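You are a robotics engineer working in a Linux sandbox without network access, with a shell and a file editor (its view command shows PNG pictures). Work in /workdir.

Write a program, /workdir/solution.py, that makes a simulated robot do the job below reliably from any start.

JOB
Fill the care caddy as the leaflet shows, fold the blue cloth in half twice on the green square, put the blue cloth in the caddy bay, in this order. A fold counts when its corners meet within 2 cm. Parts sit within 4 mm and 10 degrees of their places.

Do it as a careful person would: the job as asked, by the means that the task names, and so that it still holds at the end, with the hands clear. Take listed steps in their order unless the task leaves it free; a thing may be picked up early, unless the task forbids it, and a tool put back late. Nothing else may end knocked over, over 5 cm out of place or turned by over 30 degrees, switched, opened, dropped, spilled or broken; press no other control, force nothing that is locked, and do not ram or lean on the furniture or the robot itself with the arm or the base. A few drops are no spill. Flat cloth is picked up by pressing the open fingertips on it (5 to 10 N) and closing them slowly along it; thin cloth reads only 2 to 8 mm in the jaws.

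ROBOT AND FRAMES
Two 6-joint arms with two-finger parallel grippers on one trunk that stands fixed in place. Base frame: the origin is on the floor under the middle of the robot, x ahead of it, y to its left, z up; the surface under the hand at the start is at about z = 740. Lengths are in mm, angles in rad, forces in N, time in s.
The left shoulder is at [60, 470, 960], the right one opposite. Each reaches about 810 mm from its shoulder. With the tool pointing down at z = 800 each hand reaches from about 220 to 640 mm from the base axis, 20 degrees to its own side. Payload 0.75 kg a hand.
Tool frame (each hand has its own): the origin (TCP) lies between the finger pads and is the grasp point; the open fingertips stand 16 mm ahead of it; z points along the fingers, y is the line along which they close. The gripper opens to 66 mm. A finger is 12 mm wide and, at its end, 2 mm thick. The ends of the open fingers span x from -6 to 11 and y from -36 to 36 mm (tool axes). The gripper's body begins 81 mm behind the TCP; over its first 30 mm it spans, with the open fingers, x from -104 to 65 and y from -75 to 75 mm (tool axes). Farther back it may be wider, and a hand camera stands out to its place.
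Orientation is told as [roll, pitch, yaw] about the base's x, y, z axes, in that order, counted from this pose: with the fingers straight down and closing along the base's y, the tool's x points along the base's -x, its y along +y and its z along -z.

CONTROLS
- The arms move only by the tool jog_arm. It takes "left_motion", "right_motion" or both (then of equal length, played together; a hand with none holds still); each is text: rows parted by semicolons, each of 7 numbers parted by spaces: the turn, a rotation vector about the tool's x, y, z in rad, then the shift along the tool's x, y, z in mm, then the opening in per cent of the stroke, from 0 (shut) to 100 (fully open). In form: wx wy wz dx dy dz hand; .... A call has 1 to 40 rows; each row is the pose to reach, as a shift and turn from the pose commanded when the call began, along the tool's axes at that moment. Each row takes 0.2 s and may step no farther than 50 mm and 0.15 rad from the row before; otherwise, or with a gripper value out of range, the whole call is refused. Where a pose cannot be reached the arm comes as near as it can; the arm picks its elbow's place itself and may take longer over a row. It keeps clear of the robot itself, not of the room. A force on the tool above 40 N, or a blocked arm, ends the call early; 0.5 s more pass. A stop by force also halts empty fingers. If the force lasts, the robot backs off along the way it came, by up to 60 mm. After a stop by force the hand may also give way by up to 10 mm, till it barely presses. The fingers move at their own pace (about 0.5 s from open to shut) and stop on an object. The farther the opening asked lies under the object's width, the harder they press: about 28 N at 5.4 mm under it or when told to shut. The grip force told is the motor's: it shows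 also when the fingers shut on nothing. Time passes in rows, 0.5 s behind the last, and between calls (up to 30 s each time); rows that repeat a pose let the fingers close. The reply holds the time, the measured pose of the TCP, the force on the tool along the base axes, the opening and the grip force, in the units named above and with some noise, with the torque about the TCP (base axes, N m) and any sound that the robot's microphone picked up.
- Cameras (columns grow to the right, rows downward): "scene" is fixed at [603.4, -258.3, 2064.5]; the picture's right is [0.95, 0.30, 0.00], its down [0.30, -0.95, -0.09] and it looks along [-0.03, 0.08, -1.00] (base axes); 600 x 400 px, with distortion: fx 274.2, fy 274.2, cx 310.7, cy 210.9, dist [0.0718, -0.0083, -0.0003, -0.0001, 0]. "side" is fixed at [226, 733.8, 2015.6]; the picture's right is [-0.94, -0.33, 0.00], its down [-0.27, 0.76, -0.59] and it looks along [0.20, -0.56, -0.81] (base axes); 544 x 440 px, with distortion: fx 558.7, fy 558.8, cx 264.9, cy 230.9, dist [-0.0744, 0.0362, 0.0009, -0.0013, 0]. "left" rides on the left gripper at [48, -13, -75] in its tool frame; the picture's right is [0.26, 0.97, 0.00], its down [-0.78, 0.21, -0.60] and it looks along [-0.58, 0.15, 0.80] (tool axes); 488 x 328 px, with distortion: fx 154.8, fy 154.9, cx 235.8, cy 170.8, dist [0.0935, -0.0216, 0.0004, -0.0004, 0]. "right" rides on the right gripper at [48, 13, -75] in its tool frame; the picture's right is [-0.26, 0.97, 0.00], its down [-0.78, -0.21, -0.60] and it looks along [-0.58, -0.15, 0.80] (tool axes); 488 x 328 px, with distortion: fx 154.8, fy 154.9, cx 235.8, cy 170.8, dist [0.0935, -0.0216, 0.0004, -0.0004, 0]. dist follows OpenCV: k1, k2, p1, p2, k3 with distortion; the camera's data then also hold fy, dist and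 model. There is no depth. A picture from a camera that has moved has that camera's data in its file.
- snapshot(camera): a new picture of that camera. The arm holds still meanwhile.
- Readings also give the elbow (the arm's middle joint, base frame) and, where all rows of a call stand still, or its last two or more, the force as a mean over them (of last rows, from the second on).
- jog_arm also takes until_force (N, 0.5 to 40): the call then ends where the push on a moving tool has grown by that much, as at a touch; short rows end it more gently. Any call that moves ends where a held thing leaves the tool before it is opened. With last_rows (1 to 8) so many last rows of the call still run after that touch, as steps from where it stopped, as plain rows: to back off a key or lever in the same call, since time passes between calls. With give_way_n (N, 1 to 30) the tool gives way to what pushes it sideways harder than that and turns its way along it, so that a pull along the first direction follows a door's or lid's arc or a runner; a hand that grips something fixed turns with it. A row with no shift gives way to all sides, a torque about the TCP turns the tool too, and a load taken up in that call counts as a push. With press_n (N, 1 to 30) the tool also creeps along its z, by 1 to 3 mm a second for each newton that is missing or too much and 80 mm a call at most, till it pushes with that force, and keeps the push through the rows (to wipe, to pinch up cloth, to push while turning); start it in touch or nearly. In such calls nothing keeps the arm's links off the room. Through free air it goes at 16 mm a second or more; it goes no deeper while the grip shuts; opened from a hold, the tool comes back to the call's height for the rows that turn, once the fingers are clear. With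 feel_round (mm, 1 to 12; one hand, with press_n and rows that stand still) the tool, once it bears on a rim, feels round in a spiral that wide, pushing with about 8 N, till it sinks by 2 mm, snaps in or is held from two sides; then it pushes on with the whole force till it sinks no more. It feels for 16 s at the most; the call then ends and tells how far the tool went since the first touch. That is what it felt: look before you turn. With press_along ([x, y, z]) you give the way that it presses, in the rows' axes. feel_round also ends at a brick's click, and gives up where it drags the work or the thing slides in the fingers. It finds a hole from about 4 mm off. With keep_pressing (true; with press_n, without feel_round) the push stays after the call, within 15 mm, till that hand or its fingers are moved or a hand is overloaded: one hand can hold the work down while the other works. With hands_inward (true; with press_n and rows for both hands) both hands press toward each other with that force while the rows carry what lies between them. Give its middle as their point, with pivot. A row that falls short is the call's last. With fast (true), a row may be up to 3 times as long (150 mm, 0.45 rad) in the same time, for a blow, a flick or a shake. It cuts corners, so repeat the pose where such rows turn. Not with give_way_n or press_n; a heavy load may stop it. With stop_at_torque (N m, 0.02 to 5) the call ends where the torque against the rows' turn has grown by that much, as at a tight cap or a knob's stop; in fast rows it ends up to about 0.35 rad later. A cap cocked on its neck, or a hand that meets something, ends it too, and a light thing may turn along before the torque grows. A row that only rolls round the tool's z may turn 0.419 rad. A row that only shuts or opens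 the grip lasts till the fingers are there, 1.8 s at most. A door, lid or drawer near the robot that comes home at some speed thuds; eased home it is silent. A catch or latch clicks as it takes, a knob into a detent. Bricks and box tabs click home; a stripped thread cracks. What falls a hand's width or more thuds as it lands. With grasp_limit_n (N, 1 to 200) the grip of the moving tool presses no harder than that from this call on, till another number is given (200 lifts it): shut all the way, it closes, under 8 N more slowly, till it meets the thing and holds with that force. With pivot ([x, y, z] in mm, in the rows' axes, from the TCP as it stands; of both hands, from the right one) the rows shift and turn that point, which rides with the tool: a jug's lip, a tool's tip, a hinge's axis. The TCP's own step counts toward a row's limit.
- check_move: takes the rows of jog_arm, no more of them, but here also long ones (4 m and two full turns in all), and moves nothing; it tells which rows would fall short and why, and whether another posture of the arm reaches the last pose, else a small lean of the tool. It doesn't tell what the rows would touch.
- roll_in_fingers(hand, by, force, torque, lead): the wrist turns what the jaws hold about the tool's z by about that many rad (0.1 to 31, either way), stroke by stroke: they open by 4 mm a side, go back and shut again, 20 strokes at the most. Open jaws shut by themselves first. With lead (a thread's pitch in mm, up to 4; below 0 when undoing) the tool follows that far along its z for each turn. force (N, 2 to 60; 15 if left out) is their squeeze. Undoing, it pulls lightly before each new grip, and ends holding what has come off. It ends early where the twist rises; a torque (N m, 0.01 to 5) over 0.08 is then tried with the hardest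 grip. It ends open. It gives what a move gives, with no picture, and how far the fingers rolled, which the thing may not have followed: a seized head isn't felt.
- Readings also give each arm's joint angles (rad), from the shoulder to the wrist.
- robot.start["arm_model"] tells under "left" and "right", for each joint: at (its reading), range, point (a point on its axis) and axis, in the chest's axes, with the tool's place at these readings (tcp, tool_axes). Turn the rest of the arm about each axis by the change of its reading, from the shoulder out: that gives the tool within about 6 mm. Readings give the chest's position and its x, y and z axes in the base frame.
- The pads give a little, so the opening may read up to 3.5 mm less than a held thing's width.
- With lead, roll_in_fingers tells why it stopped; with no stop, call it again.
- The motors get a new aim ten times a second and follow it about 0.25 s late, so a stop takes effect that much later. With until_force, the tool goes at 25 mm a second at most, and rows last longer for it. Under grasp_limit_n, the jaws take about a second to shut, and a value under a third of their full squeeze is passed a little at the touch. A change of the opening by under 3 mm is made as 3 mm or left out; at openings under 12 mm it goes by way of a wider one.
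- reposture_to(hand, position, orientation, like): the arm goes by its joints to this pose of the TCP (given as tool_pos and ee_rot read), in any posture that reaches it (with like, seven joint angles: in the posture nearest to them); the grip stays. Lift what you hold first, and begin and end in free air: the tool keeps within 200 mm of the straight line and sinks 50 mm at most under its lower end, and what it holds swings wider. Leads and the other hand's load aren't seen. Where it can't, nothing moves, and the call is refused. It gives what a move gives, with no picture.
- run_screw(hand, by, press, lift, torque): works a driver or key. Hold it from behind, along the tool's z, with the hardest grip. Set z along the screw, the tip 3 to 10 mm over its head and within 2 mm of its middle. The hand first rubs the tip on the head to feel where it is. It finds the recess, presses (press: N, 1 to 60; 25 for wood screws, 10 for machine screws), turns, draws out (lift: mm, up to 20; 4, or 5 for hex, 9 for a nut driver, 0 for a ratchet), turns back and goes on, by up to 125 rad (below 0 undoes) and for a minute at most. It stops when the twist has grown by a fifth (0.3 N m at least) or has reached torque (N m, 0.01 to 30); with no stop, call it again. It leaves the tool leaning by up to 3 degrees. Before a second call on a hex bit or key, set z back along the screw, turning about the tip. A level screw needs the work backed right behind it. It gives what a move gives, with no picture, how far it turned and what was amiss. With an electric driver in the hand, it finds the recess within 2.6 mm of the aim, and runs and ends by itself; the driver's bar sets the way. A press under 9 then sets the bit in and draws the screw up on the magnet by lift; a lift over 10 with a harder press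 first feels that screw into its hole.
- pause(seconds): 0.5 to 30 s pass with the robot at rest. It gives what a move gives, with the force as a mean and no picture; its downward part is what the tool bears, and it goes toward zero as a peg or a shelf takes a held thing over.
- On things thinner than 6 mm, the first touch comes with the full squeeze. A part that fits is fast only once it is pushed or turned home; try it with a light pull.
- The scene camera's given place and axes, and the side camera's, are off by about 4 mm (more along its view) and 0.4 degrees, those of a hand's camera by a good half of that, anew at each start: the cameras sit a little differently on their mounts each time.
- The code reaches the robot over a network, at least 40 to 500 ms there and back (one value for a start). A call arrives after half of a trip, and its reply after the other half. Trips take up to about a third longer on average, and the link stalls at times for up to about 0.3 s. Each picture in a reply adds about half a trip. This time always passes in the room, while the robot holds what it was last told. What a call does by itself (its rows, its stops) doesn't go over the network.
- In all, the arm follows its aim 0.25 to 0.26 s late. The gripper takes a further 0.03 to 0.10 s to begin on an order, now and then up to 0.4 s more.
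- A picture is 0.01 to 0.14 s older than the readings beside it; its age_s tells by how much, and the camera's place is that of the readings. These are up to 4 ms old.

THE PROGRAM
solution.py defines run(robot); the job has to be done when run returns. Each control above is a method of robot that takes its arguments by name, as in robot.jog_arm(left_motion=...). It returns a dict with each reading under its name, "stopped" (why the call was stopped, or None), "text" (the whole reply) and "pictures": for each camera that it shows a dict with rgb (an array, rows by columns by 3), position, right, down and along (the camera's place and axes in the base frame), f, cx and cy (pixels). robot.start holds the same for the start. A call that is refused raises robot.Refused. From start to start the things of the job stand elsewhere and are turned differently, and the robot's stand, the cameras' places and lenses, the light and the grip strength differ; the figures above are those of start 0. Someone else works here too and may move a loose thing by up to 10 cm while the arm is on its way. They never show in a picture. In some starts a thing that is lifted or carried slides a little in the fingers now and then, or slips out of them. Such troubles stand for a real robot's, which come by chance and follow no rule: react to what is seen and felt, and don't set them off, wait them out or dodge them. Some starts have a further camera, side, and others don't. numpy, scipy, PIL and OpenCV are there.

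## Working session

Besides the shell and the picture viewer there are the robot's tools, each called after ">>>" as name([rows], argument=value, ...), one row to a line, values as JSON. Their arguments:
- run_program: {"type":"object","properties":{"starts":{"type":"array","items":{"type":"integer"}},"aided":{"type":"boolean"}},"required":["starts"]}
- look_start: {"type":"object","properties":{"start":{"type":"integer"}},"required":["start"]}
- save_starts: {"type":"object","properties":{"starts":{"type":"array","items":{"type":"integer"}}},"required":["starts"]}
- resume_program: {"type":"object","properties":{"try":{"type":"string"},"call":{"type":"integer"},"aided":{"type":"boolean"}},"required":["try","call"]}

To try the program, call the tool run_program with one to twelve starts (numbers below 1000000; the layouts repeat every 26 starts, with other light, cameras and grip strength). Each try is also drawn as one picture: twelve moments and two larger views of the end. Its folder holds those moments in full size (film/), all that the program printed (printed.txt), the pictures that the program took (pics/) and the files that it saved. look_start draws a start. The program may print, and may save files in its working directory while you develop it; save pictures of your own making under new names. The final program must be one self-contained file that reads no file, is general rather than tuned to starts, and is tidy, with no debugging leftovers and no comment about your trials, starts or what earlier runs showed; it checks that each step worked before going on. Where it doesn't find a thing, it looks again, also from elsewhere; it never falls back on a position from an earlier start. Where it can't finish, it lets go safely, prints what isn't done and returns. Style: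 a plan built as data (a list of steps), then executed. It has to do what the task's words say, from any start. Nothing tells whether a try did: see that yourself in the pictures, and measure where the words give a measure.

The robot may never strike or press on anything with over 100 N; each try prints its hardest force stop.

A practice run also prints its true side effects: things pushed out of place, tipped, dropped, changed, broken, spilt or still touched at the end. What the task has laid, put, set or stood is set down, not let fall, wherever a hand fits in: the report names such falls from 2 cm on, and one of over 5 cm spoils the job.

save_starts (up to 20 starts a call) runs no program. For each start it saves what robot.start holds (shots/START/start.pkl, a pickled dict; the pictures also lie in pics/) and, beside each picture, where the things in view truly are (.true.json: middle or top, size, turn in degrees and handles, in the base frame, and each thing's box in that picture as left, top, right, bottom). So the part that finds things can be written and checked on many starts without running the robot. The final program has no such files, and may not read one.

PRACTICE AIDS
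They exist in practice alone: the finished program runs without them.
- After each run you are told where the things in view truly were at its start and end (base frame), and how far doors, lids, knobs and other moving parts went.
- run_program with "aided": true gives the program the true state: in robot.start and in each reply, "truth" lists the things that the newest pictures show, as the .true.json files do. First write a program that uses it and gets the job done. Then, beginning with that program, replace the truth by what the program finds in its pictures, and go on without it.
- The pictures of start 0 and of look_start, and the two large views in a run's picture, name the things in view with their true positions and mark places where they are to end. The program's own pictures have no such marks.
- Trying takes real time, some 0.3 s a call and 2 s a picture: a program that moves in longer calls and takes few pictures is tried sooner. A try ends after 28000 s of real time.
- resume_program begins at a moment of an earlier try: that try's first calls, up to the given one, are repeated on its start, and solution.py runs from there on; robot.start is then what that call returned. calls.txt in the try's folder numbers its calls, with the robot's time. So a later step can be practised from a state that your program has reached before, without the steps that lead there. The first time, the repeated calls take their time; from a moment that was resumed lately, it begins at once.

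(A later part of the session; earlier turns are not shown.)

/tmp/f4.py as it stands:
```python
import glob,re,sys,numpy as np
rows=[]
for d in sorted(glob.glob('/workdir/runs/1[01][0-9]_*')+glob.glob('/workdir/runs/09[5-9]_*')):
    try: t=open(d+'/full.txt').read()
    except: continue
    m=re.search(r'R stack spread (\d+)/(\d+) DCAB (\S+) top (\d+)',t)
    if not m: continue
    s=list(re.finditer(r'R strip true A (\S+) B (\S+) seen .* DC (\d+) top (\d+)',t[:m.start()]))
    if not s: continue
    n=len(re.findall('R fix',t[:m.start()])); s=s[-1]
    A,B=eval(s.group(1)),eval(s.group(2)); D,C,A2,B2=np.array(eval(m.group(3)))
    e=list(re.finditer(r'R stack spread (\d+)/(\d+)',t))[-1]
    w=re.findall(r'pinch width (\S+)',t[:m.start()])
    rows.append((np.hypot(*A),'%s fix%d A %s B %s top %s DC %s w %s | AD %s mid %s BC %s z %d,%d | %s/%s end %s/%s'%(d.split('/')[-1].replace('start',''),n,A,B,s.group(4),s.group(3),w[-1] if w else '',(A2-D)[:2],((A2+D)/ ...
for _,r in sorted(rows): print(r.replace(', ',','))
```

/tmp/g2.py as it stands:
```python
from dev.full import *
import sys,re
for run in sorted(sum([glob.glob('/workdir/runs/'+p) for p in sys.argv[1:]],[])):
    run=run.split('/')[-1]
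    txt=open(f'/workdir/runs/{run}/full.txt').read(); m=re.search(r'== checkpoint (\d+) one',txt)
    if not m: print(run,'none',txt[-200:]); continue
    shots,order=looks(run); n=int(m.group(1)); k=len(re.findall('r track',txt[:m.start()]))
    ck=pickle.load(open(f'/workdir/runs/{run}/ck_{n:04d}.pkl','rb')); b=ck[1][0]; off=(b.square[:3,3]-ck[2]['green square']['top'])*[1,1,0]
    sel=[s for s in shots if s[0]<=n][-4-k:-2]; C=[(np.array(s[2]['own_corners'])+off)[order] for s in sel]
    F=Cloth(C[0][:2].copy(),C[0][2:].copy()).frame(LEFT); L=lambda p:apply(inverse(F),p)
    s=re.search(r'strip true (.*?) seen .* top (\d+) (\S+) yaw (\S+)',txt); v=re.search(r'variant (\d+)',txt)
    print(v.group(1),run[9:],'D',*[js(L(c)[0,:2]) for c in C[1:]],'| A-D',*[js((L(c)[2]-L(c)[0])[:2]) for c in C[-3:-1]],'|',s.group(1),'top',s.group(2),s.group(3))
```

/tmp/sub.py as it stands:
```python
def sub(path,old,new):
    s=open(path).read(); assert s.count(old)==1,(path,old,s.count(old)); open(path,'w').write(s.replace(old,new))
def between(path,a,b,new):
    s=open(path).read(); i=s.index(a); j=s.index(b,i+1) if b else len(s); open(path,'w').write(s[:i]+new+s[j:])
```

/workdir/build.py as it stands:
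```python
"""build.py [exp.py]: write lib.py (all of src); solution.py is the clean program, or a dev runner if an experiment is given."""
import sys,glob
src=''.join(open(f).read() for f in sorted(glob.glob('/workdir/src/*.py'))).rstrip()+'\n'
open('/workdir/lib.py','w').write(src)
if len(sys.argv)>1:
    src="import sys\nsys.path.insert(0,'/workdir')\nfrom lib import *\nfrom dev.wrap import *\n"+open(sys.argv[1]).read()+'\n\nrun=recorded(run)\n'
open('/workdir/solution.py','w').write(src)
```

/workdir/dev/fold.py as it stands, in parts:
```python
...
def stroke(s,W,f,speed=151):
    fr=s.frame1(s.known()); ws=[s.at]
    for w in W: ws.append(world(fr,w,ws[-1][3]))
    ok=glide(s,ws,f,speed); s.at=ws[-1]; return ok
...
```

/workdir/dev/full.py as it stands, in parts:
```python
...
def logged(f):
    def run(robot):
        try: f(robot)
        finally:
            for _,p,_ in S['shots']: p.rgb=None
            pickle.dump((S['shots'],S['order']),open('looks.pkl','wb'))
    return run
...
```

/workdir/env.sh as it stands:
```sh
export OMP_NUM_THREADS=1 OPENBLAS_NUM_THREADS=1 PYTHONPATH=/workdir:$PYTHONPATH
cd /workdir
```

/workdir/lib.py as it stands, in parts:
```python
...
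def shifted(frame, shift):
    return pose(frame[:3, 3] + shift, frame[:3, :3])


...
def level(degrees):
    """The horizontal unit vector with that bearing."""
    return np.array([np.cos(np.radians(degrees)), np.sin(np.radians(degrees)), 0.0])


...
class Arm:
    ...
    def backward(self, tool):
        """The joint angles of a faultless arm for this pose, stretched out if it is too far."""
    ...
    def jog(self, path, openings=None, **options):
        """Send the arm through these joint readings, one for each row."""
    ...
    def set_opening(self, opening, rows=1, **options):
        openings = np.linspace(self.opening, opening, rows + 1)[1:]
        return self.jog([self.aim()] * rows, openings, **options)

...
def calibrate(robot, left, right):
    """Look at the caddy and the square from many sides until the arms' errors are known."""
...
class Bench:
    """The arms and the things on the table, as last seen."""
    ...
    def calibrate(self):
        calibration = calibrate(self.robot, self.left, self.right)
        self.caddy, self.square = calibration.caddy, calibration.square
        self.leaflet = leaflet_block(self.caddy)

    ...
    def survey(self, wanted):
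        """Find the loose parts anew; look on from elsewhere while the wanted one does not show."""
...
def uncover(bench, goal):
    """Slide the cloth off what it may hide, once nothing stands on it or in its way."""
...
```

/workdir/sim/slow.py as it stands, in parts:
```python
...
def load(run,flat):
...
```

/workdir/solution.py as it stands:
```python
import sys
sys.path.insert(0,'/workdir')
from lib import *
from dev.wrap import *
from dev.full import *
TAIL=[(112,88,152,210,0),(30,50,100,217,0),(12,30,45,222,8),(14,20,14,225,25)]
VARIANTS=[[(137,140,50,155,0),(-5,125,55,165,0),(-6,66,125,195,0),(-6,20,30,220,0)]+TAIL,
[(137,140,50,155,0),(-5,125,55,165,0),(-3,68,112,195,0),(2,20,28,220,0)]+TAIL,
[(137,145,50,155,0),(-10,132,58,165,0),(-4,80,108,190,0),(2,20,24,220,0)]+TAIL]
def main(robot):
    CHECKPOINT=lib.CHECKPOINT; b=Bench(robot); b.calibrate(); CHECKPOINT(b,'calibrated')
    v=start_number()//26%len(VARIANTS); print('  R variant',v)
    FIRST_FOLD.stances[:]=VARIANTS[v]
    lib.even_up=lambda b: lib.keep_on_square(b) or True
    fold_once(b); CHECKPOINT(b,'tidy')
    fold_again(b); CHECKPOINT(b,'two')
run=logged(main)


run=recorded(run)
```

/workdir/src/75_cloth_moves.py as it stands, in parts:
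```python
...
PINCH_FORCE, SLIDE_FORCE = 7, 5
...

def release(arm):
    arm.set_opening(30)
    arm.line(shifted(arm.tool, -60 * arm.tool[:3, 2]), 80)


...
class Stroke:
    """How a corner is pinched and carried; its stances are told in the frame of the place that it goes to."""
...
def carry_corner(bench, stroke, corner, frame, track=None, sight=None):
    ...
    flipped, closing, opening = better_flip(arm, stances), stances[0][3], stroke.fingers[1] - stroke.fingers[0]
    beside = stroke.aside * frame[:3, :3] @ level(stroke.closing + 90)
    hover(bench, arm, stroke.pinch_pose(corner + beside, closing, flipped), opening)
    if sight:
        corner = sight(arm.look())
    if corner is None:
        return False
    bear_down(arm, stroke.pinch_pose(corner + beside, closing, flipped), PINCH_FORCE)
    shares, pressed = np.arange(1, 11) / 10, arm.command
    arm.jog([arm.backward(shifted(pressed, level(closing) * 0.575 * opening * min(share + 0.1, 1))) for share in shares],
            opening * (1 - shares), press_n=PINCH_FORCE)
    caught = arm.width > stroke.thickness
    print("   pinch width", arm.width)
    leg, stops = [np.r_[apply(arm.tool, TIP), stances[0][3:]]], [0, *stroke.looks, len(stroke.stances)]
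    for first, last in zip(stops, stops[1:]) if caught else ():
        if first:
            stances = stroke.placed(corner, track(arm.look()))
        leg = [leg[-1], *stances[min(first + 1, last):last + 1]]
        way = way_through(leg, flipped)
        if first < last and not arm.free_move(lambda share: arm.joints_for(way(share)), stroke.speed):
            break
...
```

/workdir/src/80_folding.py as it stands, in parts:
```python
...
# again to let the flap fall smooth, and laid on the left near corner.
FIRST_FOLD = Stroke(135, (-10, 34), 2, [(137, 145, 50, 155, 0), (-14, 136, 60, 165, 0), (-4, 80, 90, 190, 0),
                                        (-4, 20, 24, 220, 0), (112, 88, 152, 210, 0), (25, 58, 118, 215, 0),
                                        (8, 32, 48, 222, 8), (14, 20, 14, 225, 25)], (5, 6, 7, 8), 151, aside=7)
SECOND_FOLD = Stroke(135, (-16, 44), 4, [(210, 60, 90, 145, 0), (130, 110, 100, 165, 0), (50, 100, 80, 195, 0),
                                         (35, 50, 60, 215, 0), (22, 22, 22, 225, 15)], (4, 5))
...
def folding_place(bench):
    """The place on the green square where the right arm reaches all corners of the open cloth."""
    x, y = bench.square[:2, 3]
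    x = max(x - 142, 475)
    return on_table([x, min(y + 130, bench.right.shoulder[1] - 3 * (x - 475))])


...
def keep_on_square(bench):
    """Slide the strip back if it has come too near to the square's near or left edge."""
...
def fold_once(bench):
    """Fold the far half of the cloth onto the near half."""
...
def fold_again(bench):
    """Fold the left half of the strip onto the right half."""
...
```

>>> run_program(starts=[1097,1099,1100,1116,1123,1125,1126,1142,1149,1151,1152,1168], aided=true)

```text
start 1097: the program ran to its end; ended at 251 s after 100 calls; force stops 0; side effects: none; picture: runs/118_start1097/film.png
truly, at the start (base frame, mm): grease tub middle [309.0, 216.0, 764.0], turned 100.0 degrees; oil bottle middle [394.0, -87.0, 785.0], turned 147.0 degrees; red nozzle brush middle [308.0, -86.0, 793.0], turned -75.0 degrees; yellow nozzle brush middle [391.0, -194.0, 793.0], turned -64.0 degrees; purple nozzle brush middle [361.0, 33.0, 793.0], turned -57.0 degrees; grease tub lid middle [294.0, 75.0, 746.0], turned 90.0 degrees; oil bottle cap middle [338.0, -228.0, 749.0], turned 133.0 degrees; blue cloth middle [576.0, -181.0, 741.0], its own corners [[425.0, -46.0, 751.0], [438.0, -324.0, 741.0], [721.0, -313.0, 741.0], [704.0, -33.0, 743.0]], 100% lying open; green square top [577.0, -565.0, 740.0], turned 90.0 degrees; caddy bay top [512.0, 50.0, 744.0], turned 90.0 degrees; care caddy middle [512.0, 105.0, 750.0], turned -90.0 degrees
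truly, at the end (base frame, mm): grease tub middle [309.0, 216.0, 764.0], turned 100.0 degrees; oil bottle middle [394.0, -87.0, 785.0], turned 147.0 degrees; red nozzle brush middle [308.0, -86.0, 793.0], turned -75.0 degrees; yellow nozzle brush middle [391.0, -194.0, 793.0], turned -64.0 degrees; purple nozzle brush middle [361.0, 33.0, 793.0], turned -57.0 degrees; grease tub lid middle [294.0, 75.0, 746.0], turned 90.0 degrees; oil bottle cap middle [338.0, -228.0, 749.0], turned 133.0 degrees; blue cloth middle [400.0, -534.0, 747.0], its own corners [[341.0, -594.0, 752.0], [346.0, -591.0, 741.0], [329.0, -596.0, 741.0], [325.0, -589.0, 752.0]], 30% lying open; green square top [577.0, -565.0, 740.0], turned 90.0 degrees; caddy bay top [512.0, 50.0, 744.0], turned 90.0 degrees; seal tin middle [472.0, 668.0, 750.0], turned -78.0 degrees; fuse carton middle [562.0, 663.0, 750.0], turned -96.0 degrees; white spares box right front ear middle [479.0, 771.0, 741.0], turned to -0.0 degrees (shut 90.0, open 0.0); filter cartridge middle [652.0, 668.0, 750.0], turned -90.0 degrees; care caddy middle [512.0, 105.0, 750.0], turned -90.0 degrees
truly, parts that move: white spares box right front ear turns from 90 (shut) to 0 (open) degrees: -0 at the start, -0 to -0 on the way, -0 at the end

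start 1099: the program ran to its end; ended at 273 s after 108 calls; force stops 0; side effects: none; picture: runs/118_start1099/film.png
truly, at the start (base frame, mm): grease tub middle [356.0, 228.0, 764.0], turned 39.0 degrees; oil bottle middle [407.0, 60.0, 785.0], turned 23.0 degrees; red nozzle brush middle [392.0, -102.0, 793.0], turned -92.0 degrees; yellow nozzle brush middle [427.0, -226.0, 793.0], turned -94.0 degrees; purple nozzle brush middle [388.0, -36.0, 793.0], turned -79.0 degrees; grease tub lid middle [385.0, 130.0, 746.0], turned -162.0 degrees; oil bottle cap middle [409.0, -152.0, 749.0], turned 113.0 degrees; blue cloth middle [618.0, -195.0, 741.0], its own corners [[468.0, -53.0, 741.0], [476.0, -334.0, 741.0], [759.0, -332.0, 741.0], [752.0, -51.0, 743.0]], 100% lying open; green square top [627.0, -565.0, 740.0], turned 90.0 degrees; caddy bay top [562.0, 50.0, 744.0], turned 90.0 degrees; care caddy middle [562.0, 105.0, 750.0], turned -90.0 degrees
truly, at the end (base frame, mm): grease tub middle [356.0, 228.0, 764.0], turned 39.0 degrees; oil bottle middle [407.0, 60.0, 785.0], turned 23.0 degrees; red nozzle brush middle [392.0, -102.0, 793.0], turned -92.0 degrees; yellow nozzle brush middle [427.0, -226.0, 793.0], turned -94.0 degrees; purple nozzle brush middle [388.0, -36.0, 793.0], turned -79.0 degrees; grease tub lid middle [385.0, 130.0, 746.0], turned -162.0 degrees; oil bottle cap middle [409.0, -152.0, 749.0], turned 113.0 degrees; blue cloth middle [396.0, -568.0, 746.0], its own corners [[341.0, -626.0, 746.0], [329.0, -615.0, 741.0], [312.0, -621.0, 741.0], [334.0, -599.0, 760.0]], 29% lying open; green square top [627.0, -565.0, 740.0], turned 90.0 degrees; caddy bay top [562.0, 50.0, 744.0], turned 90.0 degrees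; seal tin middle [522.0, 667.0, 750.0], turned -78.0 degrees; fuse carton middle [612.0, 663.0, 750.0], turned -96.0 degrees; white spares box right front ear middle [530.0, 770.0, 741.0], turned to -0.0 degrees (shut 90.0, open 0.0)
truly, parts that move: white spares box right front ear turns from 90 (shut) to 0 (open) degrees: -0 at the start, -0 to -0 on the way, -0 at the end

start 1100: the program ran to its end; ended at 233 s after 96 calls; force stops 0; side effects: none; picture: runs/118_start1100/film.png
truly, at the start (base frame, mm): grease tub middle [379.0, 282.0, 764.0], turned 115.0 degrees; oil bottle middle [372.0, -158.0, 785.0], turned 141.0 degrees; red nozzle brush middle [346.0, 0.0, 793.0], turned -84.0 degrees; yellow nozzle brush middle [412.0, -78.0, 793.0], turned -108.0 degrees; purple nozzle brush middle [459.0, -55.0, 793.0], turned -61.0 degrees; grease tub lid middle [375.0, 120.0, 746.0], turned 73.0 degrees; oil bottle cap middle [383.0, 200.0, 749.0], turned 123.0 degrees; blue cloth middle [621.0, -150.0, 741.0], its own corners [[481.0, 2.0, 741.0], [470.0, -280.0, 741.0], [753.0, -295.0, 741.0], [764.0, -15.0, 743.0]], 100% lying open; green square top [627.0, -515.0, 740.0], turned 90.0 degrees; caddy bay top [562.0, 100.0, 744.0], turned 90.0 degrees; care caddy middle [562.0, 155.0, 750.0], turned -90.0 degrees
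truly, at the end (base frame, mm): grease tub middle [379.0, 282.0, 764.0], turned 115.0 degrees; oil bottle middle [372.0, -158.0, 785.0], turned 141.0 degrees; red nozzle brush middle [346.0, 0.0, 793.0], turned -84.0 degrees; yellow nozzle brush middle [412.0, -78.0, 793.0], turned -108.0 degrees; purple nozzle brush middle [459.0, -55.0, 793.0], turned -61.0 degrees; grease tub lid middle [375.0, 120.0, 746.0], turned 73.0 degrees; oil bottle cap middle [383.0, 200.0, 749.0], turned 123.0 degrees; blue cloth middle [423.0, -564.0, 750.0], its own corners [[385.0, -616.0, 771.0], [346.0, -621.0, 741.0], [387.0, -627.0, 744.0], [366.0, -617.0, 767.0]], 27% lying open; green square top [627.0, -515.0, 740.0], turned 90.0 degrees; caddy bay top [562.0, 100.0, 744.0], turned 90.0 degrees; seal tin middle [522.0, 718.0, 750.0], turned -78.0 degrees; care caddy middle [562.0, 155.0, 750.0], turned -90.0 degrees; fuse carton middle [612.0, 713.0, 750.0], turned -96.0 degrees

start 1116: the program ran to its end; ended at 243 s after 94 calls; force stops 0; side effects: none; picture: runs/118_start1116/film.png
truly, at the start (base frame, mm): grease tub middle [373.0, 199.0, 764.0], turned 75.0 degrees; oil bottle middle [365.0, 24.0, 785.0], turned -178.0 degrees; red nozzle brush middle [331.0, -69.0, 793.0], turned -57.0 degrees; yellow nozzle brush middle [345.0, -159.0, 793.0], turned -97.0 degrees; purple nozzle brush middle [284.0, -88.0, 793.0], turned -58.0 degrees; grease tub lid middle [318.0, 100.0, 746.0], turned 104.0 degrees; oil bottle cap middle [329.0, -208.0, 749.0], turned 140.0 degrees; blue cloth middle [506.0, -219.0, 741.0], its own corners [[357.0, -76.0, 741.0], [363.0, -357.0, 741.0], [646.0, -356.0, 741.0], [641.0, -76.0, 743.0]], 100%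 lying open; green square top [577.0, -565.0, 740.0], turned 90.0 degrees; caddy bay top [512.0, 50.0, 744.0], turned 90.0 degrees; care caddy middle [512.0, 105.0, 750.0], turned -90.0 degrees; caddy leaflet middle [747.0, 32.0, 873.0], turned -91.0 degrees
truly, at the end (base frame, mm): grease tub middle [373.0, 199.0, 764.0], turned 75.0 degrees; oil bottle middle [365.0, 24.0, 785.0], turned -178.0 degrees; red nozzle brush middle [331.0, -69.0, 793.0], turned -57.0 degrees; yellow nozzle brush middle [345.0, -159.0, 793.0], turned -97.0 degrees; purple nozzle brush middle [284.0, -88.0, 793.0], turned -58.0 degrees; grease tub lid middle [318.0, 100.0, 746.0], turned 104.0 degrees; oil bottle cap middle [329.0, -208.0, 749.0], turned 140.0 degrees; blue cloth middle [393.0, -536.0, 746.0], its own corners [[333.0, -597.0, 745.0], [336.0, -589.0, 741.0], [327.0, -595.0, 742.0], [321.0, -592.0, 757.0]], 29% lying open; green square top [577.0, -565.0, 740.0], turned 90.0 degrees; caddy bay top [512.0, 50.0, 744.0], turned 90.0 degrees; seal tin middle [472.0, 668.0, 750.0], turned -78.0 degrees; fuse carton middle [562.0, 663.0, 750.0], turned -96.0 degrees; white spares box right front ear middle [479.0, 771.0, 741.0], turned to -0.0 degrees (shut 90.0, open 0.0); filter cartridge middle [652.0, 668.0, 750.0], turned -90.0 degrees; care caddy middle [512.0, 105.0, 750.0], turned -90.0 degrees
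truly, parts that move: white spares box right front ear turns from 90 (shut) to 0 (open) degrees: -0 at the start, -0 to -0 on the way, -0 at the end

start 1123: the program ran to its end; ended at 229 s after 102 calls; force stops 0; side effects: none; picture: runs/118_start1123/film.png
truly, at the start (base frame, mm): grease tub middle [310.0, 216.0, 764.0], turned 100.0 degrees; oil bottle middle [394.0, -87.0, 785.0], turned 147.0 degrees; red nozzle brush middle [308.0, -87.0, 793.0], turned -75.0 degrees; yellow nozzle brush middle [391.0, -194.0, 793.0], turned -64.0 degrees; purple nozzle brush middle [361.0, 33.0, 793.0], turned -57.0 degrees; grease tub lid middle [294.0, 75.0, 746.0], turned 90.0 degrees; oil bottle cap middle [338.0, -228.0, 749.0], turned 133.0 degrees; blue cloth middle [576.0, -182.0, 741.0], its own corners [[425.0, -46.0, 751.0], [438.0, -324.0, 741.0], [720.0, -314.0, 741.0], [704.0, -33.0, 743.0]], 100% lying open; green square top [577.0, -565.0, 740.0], turned 90.0 degrees; caddy bay top [512.0, 50.0, 744.0], turned 90.0 degrees; care caddy middle [512.0, 105.0, 750.0], turned -90.0 degrees
truly, at the end (base frame, mm): grease tub middle [310.0, 216.0, 764.0], turned 100.0 degrees; oil bottle middle [394.0, -87.0, 785.0], turned 147.0 degrees; red nozzle brush middle [308.0, -87.0, 793.0], turned -75.0 degrees; yellow nozzle brush middle [391.0, -194.0, 793.0], turned -64.0 degrees; purple nozzle brush middle [361.0, 33.0, 793.0], turned -57.0 degrees; grease tub lid middle [294.0, 75.0, 746.0], turned 90.0 degrees; oil bottle cap middle [338.0, -228.0, 749.0], turned 133.0 degrees; blue cloth middle [410.0, -521.0, 745.0], its own corners [[348.0, -580.0, 748.0], [347.0, -585.0, 741.0], [357.0, -586.0, 742.0], [350.0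, -588.0, 753.0]], 28% lying open; green square top [577.0, -565.0, 740.0], turned 90.0 degrees; caddy bay top [512.0, 50.0, 744.0], turned 90.0 degrees; seal tin middle [472.0, 667.0, 750.0], turned -78.0 degrees; fuse carton middle [562.0, 663.0, 750.0], turned -96.0 degrees; filter cartridge middle [652.0, 668.0, 750.0], turned -90.0 degrees; care caddy middle [512.0, 105.0, 750.0], turned -90.0 degrees
truly, parts that move: white spares box right front ear turns from 90 (shut) to 0 (open) degrees: -0 at the start, -0 to -0 on the way, -0 at the end

start 1125: the program ran to its end; ended at 235 s after 105 calls; force stops 1, the hardest at 40 N; side effects: none; picture: runs/118_start1125/film.png
truly, at the start (base frame, mm): grease tub middle [356.0, 228.0, 764.0], turned 39.0 degrees; oil bottle middle [407.0, 60.0, 785.0], turned 23.0 degrees; red nozzle brush middle [392.0, -102.0, 793.0], turned -92.0 degrees; yellow nozzle brush middle [427.0, -226.0, 793.0], turned -94.0 degrees; purple nozzle brush middle [388.0, -36.0, 793.0], turned -79.0 degrees; grease tub lid middle [385.0, 130.0, 746.0], turned -162.0 degrees; oil bottle cap middle [409.0, -152.0, 749.0], turned 113.0 degrees; blue cloth middle [618.0, -195.0, 741.0], its own corners [[468.0, -53.0, 741.0], [476.0, -334.0, 741.0], [759.0, -332.0, 741.0], [752.0, -51.0, 743.0]], 100% lying open; green square top [627.0, -565.0, 740.0], turned 90.0 degrees; caddy bay top [562.0, 50.0, 744.0], turned 90.0 degrees; care caddy middle [562.0, 105.0, 750.0], turned -90.0 degrees
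truly, at the end (base frame, mm): grease tub middle [356.0, 228.0, 764.0], turned 39.0 degrees; oil bottle middle [407.0, 60.0, 785.0], turned 23.0 degrees; red nozzle brush middle [392.0, -102.0, 793.0], turned -92.0 degrees; yellow nozzle brush middle [427.0, -226.0, 793.0], turned -94.0 degrees; purple nozzle brush middle [388.0, -36.0, 793.0], turned -79.0 degrees; grease tub lid middle [385.0, 130.0, 746.0], turned -162.0 degrees; oil bottle cap middle [409.0, -152.0, 749.0], turned 113.0 degrees; blue cloth middle [418.0, -534.0, 750.0], its own corners [[385.0, -601.0, 759.0], [339.0, -597.0, 741.0], [412.0, -599.0, 743.0], [375.0, -588.0, 759.0]], 26% lying open; green square top [627.0, -565.0, 740.0], turned 90.0 degrees; caddy bay top [562.0, 50.0, 744.0], turned 90.0 degrees; seal tin middle [522.0, 667.0, 750.0], turned -78.0 degrees; fuse carton middle [612.0, 663.0, 750.0], turned -96.0 degrees
truly, parts that move: white spares box right front ear turns from 90 (shut) to 0 (open) degrees: -0 at the start, -0 to -0 on the way, -0 at the end

start 1126: the program ran to its end; ended at 265 s after 98 calls; force stops 1, the hardest at 40 N; side effects: none; picture: runs/118_start1126/film.png
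truly, at the start (base frame, mm): grease tub middle [379.0, 282.0, 764.0], turned 115.0 degrees; oil bottle middle [372.0, -158.0, 785.0], turned 141.0 degrees; red nozzle brush middle [346.0, 0.0, 793.0], turned -84.0 degrees; yellow nozzle brush middle [412.0, -78.0, 793.0], turned -108.0 degrees; purple nozzle brush middle [459.0, -55.0, 793.0], turned -61.0 degrees; grease tub lid middle [375.0, 120.0, 746.0], turned 73.0 degrees; oil bottle cap middle [383.0, 200.0, 749.0], turned 123.0 degrees; blue cloth middle [621.0, -150.0, 741.0], its own corners [[481.0, 1.0, 741.0], [470.0, -280.0, 741.0], [753.0, -296.0, 741.0], [764.0, -15.0, 743.0]], 100% lying open; green square top [627.0, -515.0, 740.0], turned 90.0 degrees; caddy bay top [562.0, 100.0, 744.0], turned 90.0 degrees; care caddy middle [562.0, 155.0, 750.0], turned -90.0 degrees
truly, at the end (base frame, mm): grease tub middle [379.0, 282.0, 764.0], turned 115.0 degrees; oil bottle middle [372.0, -158.0, 785.0], turned 141.0 degrees; red nozzle brush middle [346.0, 0.0, 793.0], turned -84.0 degrees; yellow nozzle brush middle [412.0, -78.0, 793.0], turned -108.0 degrees; purple nozzle brush middle [459.0, -55.0, 793.0], turned -61.0 degrees; grease tub lid middle [375.0, 120.0, 746.0], turned 73.0 degrees; oil bottle cap middle [383.0, 200.0, 749.0], turned 123.0 degrees; blue cloth middle [411.0, -555.0, 751.0], its own corners [[366.0, -616.0, 753.0], [351.0, -613.0, 741.0], [353.0, -618.0, 741.0], [350.0, -615.0, 754.0]], 27% lying open; green square top [627.0, -515.0, 740.0], turned 90.0 degrees; caddy bay top [562.0, 100.0, 744.0], turned 90.0 degrees; seal tin middle [522.0, 717.0, 750.0], turned -78.0 degrees; care caddy middle [562.0, 155.0, 750.0], turned -90.0 degrees; fuse carton middle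 [612.0, 713.0, 750.0], turned -96.0 degrees

start 1142: the program ran to its end; ended at 233 s after 95 calls; force stops 0; side effects: none; picture: runs/118_start1142/film.png
truly, at the start (base frame, mm): grease tub middle [373.0, 199.0, 764.0], turned 75.0 degrees; oil bottle middle [365.0, 24.0, 785.0], turned -178.0 degrees; red nozzle brush middle [331.0, -69.0, 793.0], turned -57.0 degrees; yellow nozzle brush middle [345.0, -159.0, 793.0], turned -97.0 degrees; purple nozzle brush middle [284.0, -88.0, 793.0], turned -58.0 degrees; grease tub lid middle [318.0, 100.0, 746.0], turned 104.0 degrees; oil bottle cap middle [329.0, -208.0, 749.0], turned 140.0 degrees; blue cloth middle [506.0, -219.0, 741.0], its own corners [[357.0, -76.0, 741.0], [363.0, -357.0, 741.0], [646.0, -356.0, 741.0], [641.0, -76.0, 743.0]], 100% lying open; green square top [577.0, -565.0, 740.0], turned 90.0 degrees; caddy bay top [512.0, 50.0, 744.0], turned 90.0 degrees; care caddy middle [512.0, 105.0, 750.0], turned -90.0 degrees
truly, at the end (base frame, mm): grease tub middle [373.0, 199.0, 764.0], turned 75.0 degrees; oil bottle middle [365.0, 24.0, 785.0], turned -178.0 degrees; red nozzle brush middle [331.0, -69.0, 793.0], turned -57.0 degrees; yellow nozzle brush middle [345.0, -159.0, 793.0], turned -97.0 degrees; purple nozzle brush middle [284.0, -88.0, 793.0], turned -58.0 degrees; grease tub lid middle [318.0, 100.0, 746.0], turned 104.0 degrees; oil bottle cap middle [329.0, -207.0, 749.0], turned 102.0 degrees; blue cloth middle [413.0, -532.0, 746.0], its own corners [[351.0, -598.0, 745.0], [342.0, -593.0, 741.0], [364.0, -602.0, 742.0], [348.0, -599.0, 741.0]], 27% lying open; green square top [577.0, -565.0, 740.0], turned 90.0 degrees; caddy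 bay top [512.0, 50.0, 744.0], turned 90.0 degrees; seal tin middle [472.0, 667.0, 750.0], turned -78.0 degrees; fuse carton middle [562.0, 663.0, 750.0], turned -96.0 degrees; white spares box right front ear middle [480.0, 770.0, 741.0], turned to -0.0 degrees (shut 90.0, open 0.0); filter cartridge middle [652.0, 668.0, 750.0], turned -90.0 degrees; care caddy middle [512.0, 105.0, 750.0], turned -90.0 degrees
truly, parts that move: white spares box right front ear turns from 90 (shut) to 0 (open) degrees: -0 at the start, -0 to -0 on the way, -0 at the end

start 1149: the program ran to its end; ended at 228 s after 100 calls; force stops 0; side effects: none; picture: runs/118_start1149/film.png
truly, at the start (base frame, mm): grease tub middle [310.0, 216.0, 764.0], turned 100.0 degrees; oil bottle middle [394.0, -87.0, 785.0], turned 147.0 degrees; red nozzle brush middle [308.0, -87.0, 793.0], turned -75.0 degrees; yellow nozzle brush middle [391.0, -194.0, 793.0], turned -64.0 degrees; purple nozzle brush middle [361.0, 33.0, 793.0], turned -57.0 degrees; grease tub lid middle [294.0, 75.0, 746.0], turned 90.0 degrees; oil bottle cap middle [338.0, -228.0, 749.0], turned 133.0 degrees; blue cloth middle [576.0, -182.0, 741.0], its own corners [[425.0, -46.0, 751.0], [438.0, -324.0, 741.0], [720.0, -314.0, 741.0], [704.0, -33.0, 743.0]], 100% lying open; green square top [577.0, -565.0, 740.0], turned 90.0 degrees; caddy bay top [512.0, 50.0, 744.0], turned 90.0 degrees; care caddy middle [512.0, 105.0, 750.0], turned -90.0 degrees
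truly, at the end (base frame, mm): grease tub middle [310.0, 216.0, 764.0], turned 100.0 degrees; oil bottle middle [394.0, -87.0, 785.0], turned 147.0 degrees; red nozzle brush middle [308.0, -87.0, 793.0], turned -75.0 degrees; yellow nozzle brush middle [391.0, -194.0, 793.0], turned -64.0 degrees; purple nozzle brush middle [361.0, 33.0, 793.0], turned -57.0 degrees; grease tub lid middle [294.0, 75.0, 746.0], turned 90.0 degrees; oil bottle cap middle [338.0, -228.0, 749.0], turned 133.0 degrees; blue cloth middle [406.0, -529.0, 745.0], its own corners [[354.0, -592.0, 747.0], [352.0, -605.0, 741.0], [354.0, -603.0, 743.0], [357.0, -599.0, 754.0]], 28% lying open; green square top [577.0, -565.0, 740.0], turned 90.0 degrees; caddy bay top [512.0, 50.0, 744.0], turned 90.0 degrees; seal tin middle [472.0, 667.0, 750.0], turned -78.0 degrees; fuse carton middle [562.0, 663.0, 750.0], turned -96.0 degrees; white spares box right front ear middle [480.0, 770.0, 741.0], turned to -0.0 degrees (shut 90.0, open 0.0); filter cartridge middle [652.0, 668.0, 750.0], turned -90.0 degrees; care caddy middle [512.0, 105.0, 750.0], turned -90.0 degrees
truly, parts that move: white spares box right front ear turns from 90 (shut) to 0 (open) degrees: -0 at the start, -0 to -0 on the way, -0 at the end

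start 1151: the program ran to its end; ended at 270 s after 106 calls; force stops 0; side effects: none; picture: runs/118_start1151/film.png
truly, at the start (base frame, mm): grease tub middle [356.0, 228.0, 764.0], turned 39.0 degrees; oil bottle middle [407.0, 60.0, 785.0], turned 23.0 degrees; red nozzle brush middle [392.0, -102.0, 793.0], turned -92.0 degrees; yellow nozzle brush middle [427.0, -226.0, 793.0], turned -94.0 degrees; purple nozzle brush middle [388.0, -36.0, 793.0], turned -79.0 degrees; grease tub lid middle [385.0, 130.0, 746.0], turned -162.0 degrees; oil bottle cap middle [409.0, -152.0, 749.0], turned 113.0 degrees; blue cloth middle [618.0, -195.0, 741.0], its own corners [[468.0, -53.0, 741.0], [476.0, -334.0, 741.0], [759.0, -332.0, 741.0], [752.0, -51.0, 743.0]], 100% lying open; green square top [627.0, -565.0, 740.0], turned 90.0 degrees; caddy bay top [562.0, 50.0, 744.0], turned 90.0 degrees; care caddy middle [562.0, 105.0, 750.0], turned -90.0 degrees
truly, at the end (base frame, mm): grease tub middle [356.0, 228.0, 764.0], turned 39.0 degrees; oil bottle middle [407.0, 60.0, 785.0], turned 23.0 degrees; red nozzle brush middle [392.0, -102.0, 793.0], turned -92.0 degrees; yellow nozzle brush middle [427.0, -226.0, 793.0], turned -94.0 degrees; purple nozzle brush middle [388.0, -36.0, 793.0], turned -79.0 degrees; grease tub lid middle [385.0, 130.0, 746.0], turned -162.0 degrees; oil bottle cap middle [409.0, -152.0, 749.0], turned 113.0 degrees; blue cloth middle [388.0, -584.0, 751.0], its own corners [[335.0, -639.0, 755.0], [317.0, -634.0, 741.0], [319.0, -639.0, 742.0], [334.0, -636.0, 765.0]], 25% lying open; green square top [627.0, -565.0, 740.0], turned 90.0 degrees; caddy bay top [562.0, 50.0, 744.0], turned 90.0 degrees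; seal tin middle [522.0, 667.0, 750.0], turned -78.0 degrees; fuse carton middle [612.0, 663.0, 750.0], turned -96.0 degrees; white spares box right front ear middle [530.0, 770.0, 741.0], turned to -0.0 degrees (shut 90.0, open 0.0)
truly, parts that move: white spares box right front ear turns from 90 (shut) to 0 (open) degrees: -0 at the start, -0 to -0 on the way, -0 at the end

start 1152: the program ran to its end; ended at 238 s after 97 calls; force stops 0; side effects: none; picture: runs/118_start1152/film.png
truly, at the start (base frame, mm): grease tub middle [379.0, 282.0, 764.0], turned 115.0 degrees; oil bottle middle [372.0, -158.0, 785.0], turned 141.0 degrees; red nozzle brush middle [346.0, 0.0, 793.0], turned -84.0 degrees; yellow nozzle brush middle [412.0, -78.0, 793.0], turned -108.0 degrees; purple nozzle brush middle [459.0, -55.0, 793.0], turned -61.0 degrees; grease tub lid middle [375.0, 120.0, 746.0], turned 73.0 degrees; oil bottle cap middle [383.0, 200.0, 749.0], turned 123.0 degrees; blue cloth middle [621.0, -150.0, 741.0], its own corners [[481.0, 1.0, 741.0], [470.0, -280.0, 741.0], [753.0, -296.0, 741.0], [764.0, -15.0, 743.0]], 100% lying open; green square top [627.0, -515.0, 740.0], turned 90.0 degrees; caddy bay top [562.0, 100.0, 744.0], turned 90.0 degrees; care caddy middle [562.0, 155.0, 750.0], turned -90.0 degrees
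truly, at the end (base frame, mm): grease tub middle [379.0, 282.0, 764.0], turned 115.0 degrees; oil bottle middle [372.0, -158.0, 785.0], turned 141.0 degrees; red nozzle brush middle [346.0, 0.0, 793.0], turned -84.0 degrees; yellow nozzle brush middle [412.0, -78.0, 793.0], turned -108.0 degrees; purple nozzle brush middle [459.0, -55.0, 793.0], turned -61.0 degrees; grease tub lid middle [375.0, 120.0, 746.0], turned 73.0 degrees; oil bottle cap middle [383.0, 200.0, 749.0], turned 123.0 degrees; blue cloth middle [420.0, -564.0, 746.0], its own corners [[359.0, -626.0, 746.0], [351.0, -617.0, 741.0], [364.0, -626.0, 742.0], [351.0, -620.0, 756.0]], 28% lying open; green square top [627.0, -515.0, 740.0], turned 90.0 degrees; caddy bay top [562.0, 100.0, 744.0], turned 90.0 degrees; seal tin middle [522.0, 717.0, 750.0], turned -78.0 degrees; care caddy middle [562.0, 155.0, 750.0], turned -90.0 degrees; fuse carton middle [612.0, 713.0, 750.0], turned -96.0 degrees
truly, parts that move: white spares box right front ear turns from 90 (shut) to 0 (open) degrees: -0 at the start, -0 to -0 on the way, -0 at the end

start 1168: the program ran to its end; ended at 265 s after 114 calls; force stops 0; side effects: none; picture: runs/118_start1168/film.png
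truly, at the start (base frame, mm): grease tub middle [373.0, 199.0, 764.0], turned 75.0 degrees; oil bottle middle [365.0, 24.0, 785.0], turned -178.0 degrees; red nozzle brush middle [331.0, -69.0, 793.0], turned -57.0 degrees; yellow nozzle brush middle [345.0, -159.0, 793.0], turned -97.0 degrees; purple nozzle brush middle [284.0, -88.0, 793.0], turned -58.0 degrees; grease tub lid middle [318.0, 100.0, 746.0], turned 104.0 degrees; oil bottle cap middle [329.0, -208.0, 749.0], turned 140.0 degrees; blue cloth middle [506.0, -219.0, 741.0], its own corners [[357.0, -76.0, 741.0], [363.0, -357.0, 741.0], [646.0, -356.0, 741.0], [641.0, -76.0, 743.0]], 100% lying open; green square top [577.0, -565.0, 740.0], turned 90.0 degrees; caddy bay top [512.0, 50.0, 744.0], turned 90.0 degrees; care caddy middle [512.0, 105.0, 750.0], turned -90.0 degrees
truly, at the end (base frame, mm): grease tub middle [373.0, 199.0, 764.0], turned 75.0 degrees; oil bottle middle [365.0, 24.0, 785.0], turned -178.0 degrees; red nozzle brush middle [331.0, -69.0, 793.0], turned -57.0 degrees; yellow nozzle brush middle [345.0, -159.0, 793.0], turned -97.0 degrees; purple nozzle brush middle [284.0, -88.0, 793.0], turned -58.0 degrees; grease tub lid middle [318.0, 100.0, 746.0], turned 104.0 degrees; oil bottle cap middle [329.0, -208.0, 749.0], turned -78.0 degrees; blue cloth middle [403.0, -540.0, 746.0], its own corners [[338.0, -604.0, 748.0], [347.0, -607.0, 741.0], [349.0, -603.0, 743.0], [347.0, -610.0, 756.0]], 28% lying open; green square top [577.0, -565.0, 740.0], turned 90.0 degrees; caddy bay top [512.0, 50.0, 744.0], turned 90.0 degrees; seal tin middle [472.0, 667.0, 750.0], turned -78.0 degrees; fuse carton middle [562.0, 663.0, 750.0], turned -96.0 degrees; white spares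 box right front ear middle [480.0, 770.0, 741.0], turned to -0.0 degrees (shut 90.0, open 0.0); filter cartridge middle [652.0, 668.0, 750.0], turned -90.0 degrees; care caddy middle [512.0, 105.0, 750.0], turned -90.0 degrees
truly, parts that move: white spares box right front ear turns from 90 (shut) to 0 (open) degrees: -0 at the start, -0 to -0 on the way, -0 at the end
```

```bash
cd /workdir && . ./env.sh && python /tmp/g2.py '118_*' | sort; python /tmp/f4.py | grep '^118' | sort; grep -h "R slid\|did not\|topped" runs/118_*/full.txt; for s in 1125 1126; do python - <<E
import pickle
s,log=pickle.load(open('/workdir/runs/118_start$s/log.pkl','rb'))
for n,(name,kw,r) in enumerate(log,1):
    if r.get('stopped'): print($s,n,{k:v for k,v in kw.items() if 'motion' not in k},r['stopped'],r.get('right_tool_pos'),r.get('right_contact_force'))
E
done
```

```text
0 1097 D [7,-6] [7,-6] [7,-6] [7,-6] [7,-6] | A-D [13,26] [11,12] | A [3,8] B [-18,-4] top 37 [103,121,125,128,130,116,93]
0 1099 D [9,-7] [9,-7] [9,-7] [12,-9] [11,-9] | A-D [4,34] [1,22] | A [-18,13] B [-16,-7] top 21 [126,128,126,128,130,125,127]
0 1100 D [5,-8] [5,-8] [5,-8] [7,-9] [7,-9] | A-D [6,34] [3,23] | A [-8,12] B [42,0] top 22 [135,130,129,128,129,126,125]
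0 1116 D [4,-8] [4,-8] [4,-8] [3,-8] [3,-8] | A-D [5,33] [4,17] | A [-8,9] B [-9,-3] top 20 [132,130,131,130,132,133,136]
1 1123 D [2,-6] [-3,-8] [-17,-6] [-24,-9] [-29,-10] | A-D [21,28] [27,12] | A [16,4] B [10,0] top 16 [140,143,145,147,148,104,73]
1 1125 D [8,-8] [4,-10] [3,-11] [5,-14] [4,-14] | A-D [10,35] [6,22] | A [-4,16] B [72,2] top 28 [131,130,130,128,130,128,130]
1 1126 D [3,-5] [3,-5] [2,-5] [-3,-5] [-3,-5] | A-D [9,33] [11,18] | A [0,10] B [1,-4] top 19 [135,133,135,136,136,140,140]
1 1142 D [10,-11] [10,-12] [5,-11] [4,-11] [4,-11] | A-D [10,35] [10,22] | A [6,13] B [23,-10] top 21 [144,145,145,148,150,149,153]
2 1149 D [5,-6] [2,-8] [-8,-7] [-17,-8] [-18,-10] | A-D [20,27] [29,8] | A [16,0] B [3,3] top 17 [140,144,144,144,144,116,87]
2 1151 D [9,-7] [9,-7] [8,-8] [8,-8] [8,-8] | A-D [6,34] [6,22] | A [1,11] B [3,-2] top 19 [139,136,139,140,139,142,139]
2 1152 D [7,-6] [7,-7] [2,-7] [-3,-7] [-4,-9] | A-D [9,36] [13,21] | A [5,12] B [13,-7] top 17 [141,143,145,146,146,146,141]
2 1168 D [4,-7] [-1,-8] [-5,-8] [-21,-6] [-28,-7] | A-D [17,27] [32,8] | A [19,1] B [2,6] top 17 [141,144,146,145,144,146,143]
118_1097 fix0 A [3,8] B [-18,-4] top 37 DC 281 w 2.2 | AD [-16   4] mid [-4  2] BC [-16  -4] z 12,12 | 21/24 end 21/24
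118_1099 fix0 A [-18,13] B [-16,-7] top 21 DC 281 w 3.1 | AD [-6 27] mid [17  6] BC [-16  -6] z 6,20 | 31/36 end 31/36
118_1100 fix0 A [-8,12] B [42,0] top 22 DC 281 w 2.6 | AD [-18  -1] mid [9 8] BC [40 -6] z 31,27 | 41/49 end 41/49
118_1116 fix0 A [-8,9] B [-9,-3] top 20 DC 281 w 3.8 | AD [-12   5] mid [-4 -2] BC [-8 -6] z 5,17 | 15/22 end 15/22
118_1123 fix0 A [16,4] B [10,0] top 16 DC 282 w 2.5 | AD [ 2 -8] mid [-3  2] BC [10  0] z 8,13 | 11/13 end 11/13
118_1125 fix0 A [-4,16] B [72,2] top 28 DC 281 w 33.3 | AD [-10  13] mid [5 4] BC [72 -2] z 19,19 | 73/73 end 73/73
118_1126 fix0 A [0,10] B [1,-4] top 19 DC 281 w 33.6 | AD [-16   0] mid [6 0] BC [ 2 -4] z 13,14 | 16/19 end 16/19
118_1142 fix0 A [6,13] B [23,-10] top 21 DC 281 w 2.3 | AD [-3 -2] mid [-4 -1] BC [22 -8] z 5,1 | 24/24 end 24/24
118_1149 fix0 A [16,0] B [3,3] top 17 DC 282 w 2.3 | AD [ 3 -7] mid [2 8] BC [2 2] z 7,14 | 13/15 end 13/15
118_1151 fix0 A [1,11] B [3,-2] top 19 DC 282 w 2.9 | AD [-1  2] mid [16 -1] BC [ 2 -4] z 15,25 | 19/29 end 19/29
118_1152 fix0 A [5,12] B [13,-7] top 17 DC 282 w 4.0 | AD [-8  6] mid [-2 -1] BC [12 -8] z 6,16 | 16/20 end 16/20
118_1168 fix0 A [23,3] B [3,5] top 17 DC 269 w 2.5 | AD [ 9 -6] mid [-6 -2] BC [2 4] z 8,16 | 11/15 end 11/15
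   [96] stopped in row 4 (right hand): the force on the tool passed its limit at 40 N (the readings are from after the stop); the commanded pose is now the measured one ['stopped in row 4 (right hand): the force on the tool passed its limit at 40 N (the readings are from after the stop); the commanded pose is now the measured one']
   [88] stopped in row 4 (right hand): the force on the tool passed its limit at 40 N (the readings are from after the stop); the commanded pose is now the measured one ['stopped in row 4 (right hand): the force on the tool passed its limit at 40 N (the readings are from after the stop); the commanded pose is now the measured one']
1125 96 {'press_n': 7} stopped in row 4 (right hand): the force on the tool passed its limit at 40 N (the readings are from after the stop); the commanded pose is now the measured one [359.2, -348.7, 757.0] [1.2, 1.6, 5.2]
1126 88 {'press_n': 7} stopped in row 4 (right hand): the force on the tool passed its limit at 40 N (the readings are from after the stop); the commanded pose is now the measured one [358.1, -354.9, 756.8] [1.5, 0.5, 1.8]
```

```bash
cd /workdir && . ./env.sh && python - <<'E'
from dev.sub import *
M='src/75_cloth_moves.py'
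sub(M,'''    shares, pressed = np.arange(1, 11) / 10, arm.command
    arm.jog([arm.backward(shifted(pressed, level(closing) * 0.575 * opening * min(share + 0.1, 1))) for share in shares],
            opening * (1 - shares), press_n=PINCH_FORCE)
    caught = arm.width > stroke.thickness
''','''    caught = sweep_shut(arm, level(closing), opening) > stroke.thickness
''')
sub(M,'''def release(arm):''','''def sweep_shut(arm, inward, opening):
    """Close the pressed fingers while the inner one stays where it is; tells the opening that is left."""
    shares = np.arange(1, 11) / 10
    for _ in range(3):
        path = [arm.backward(shifted(arm.command, inward * 0.575 * opening * min(share + 0.1, 1))) for share in shares]
        if arm.jog(path, opening * (1 - shares), press_n=PINCH_FORCE):
            break
        opening = arm.width
        arm.set_opening(opening, 1)
    return arm.width


def release(arm):''')
G='src/80_folding.py'
between(G,"FIRST_FOLD = ","SECOND_FOLD = ",'''FIRST_FOLD = Stroke(135, (-10, 34), 2, [(137, 145, 50, 155, 0), (-10, 132, 58, 165, 0), (-4, 80, 108, 190, 0),
                                        (2, 20, 24, 220, 0), (112, 88, 152, 210, 0), (30, 50, 100, 217, 0),
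                                        (12, 30, 45, 222, 8), (14, 20, 14, 225, 25)], (5, 6, 7, 8), 151, aside=7)
''')
E
grep -n -A4 "^FIRST_FOLD" src/80_folding.py; cat dev/sub.py
cat > exp/c7.py <<'E'
from dev.full import *
def main(robot):
    CHECKPOINT=lib.CHECKPOINT; b=Bench(robot); b.calibrate(); CHECKPOINT(b,'calibrated')
    print('  R variant',0)
    b.survey(b.parts['tub']); uncover(b,folding_place(b))
    lib.even_up=lambda b: lib.keep_on_square(b) or True
    fold_once(b); CHECKPOINT(b,'tidy')
    fold_again(b); CHECKPOINT(b,'two')
run=logged(main)
E
python build.py exp/c7.py; python -c "print([26*45+l for l in (0,1,2,6,10,14,15,18,19,21,22,23)])"
```

```text
5:FIRST_FOLD = Stroke(135, (-10, 34), 2, [(137, 145, 50, 155, 0), (-10, 132, 58, 165, 0), (-4, 80, 108, 190, 0),
6-                                        (2, 20, 24, 220, 0), (112, 88, 152, 210, 0), (30, 50, 100, 217, 0),
7-                                        (12, 30, 45, 222, 8), (14, 20, 14, 225, 25)], (5, 6, 7, 8), 151, aside=7)
8-SECOND_FOLD = Stroke(135, (-16, 44), 4, [(210, 60, 90, 145, 0), (130, 110, 100, 165, 0), (50, 100, 80, 195, 0),
9-                                         (35, 50, 60, 215, 0), (22, 22, 22, 225, 15)], (4, 5))
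def sub(path,old,new):
    s=open(path).read(); assert s.count(old)==1,(path,old,s.count(old)); open(path,'w').write(s.replace(old,new))
def between(path,a,b,new):
    s=open(path).read(); i=s.index(a); j=s.index(b,i+1) if b else len(s); open(path,'w').write(s[:i]+new+s[j:])
[1170, 1171, 1172, 1176, 1180, 1184, 1185, 1188, 1189, 1191, 1192, 1193]
```

```bash
cd /workdir && . ./env.sh && python - <<'E'
from dev.sub import *
M='src/75_cloth_moves.py'
sub(M,'''        opening = arm.width
        arm.set_opening(opening, 1)
''','''        arm.opening = opening = arm.width
        arm.set_opening(opening, 4, press_n=PINCH_FORCE)
''')
E
python build.py exp/c7.py
```

```text
(no output)
```

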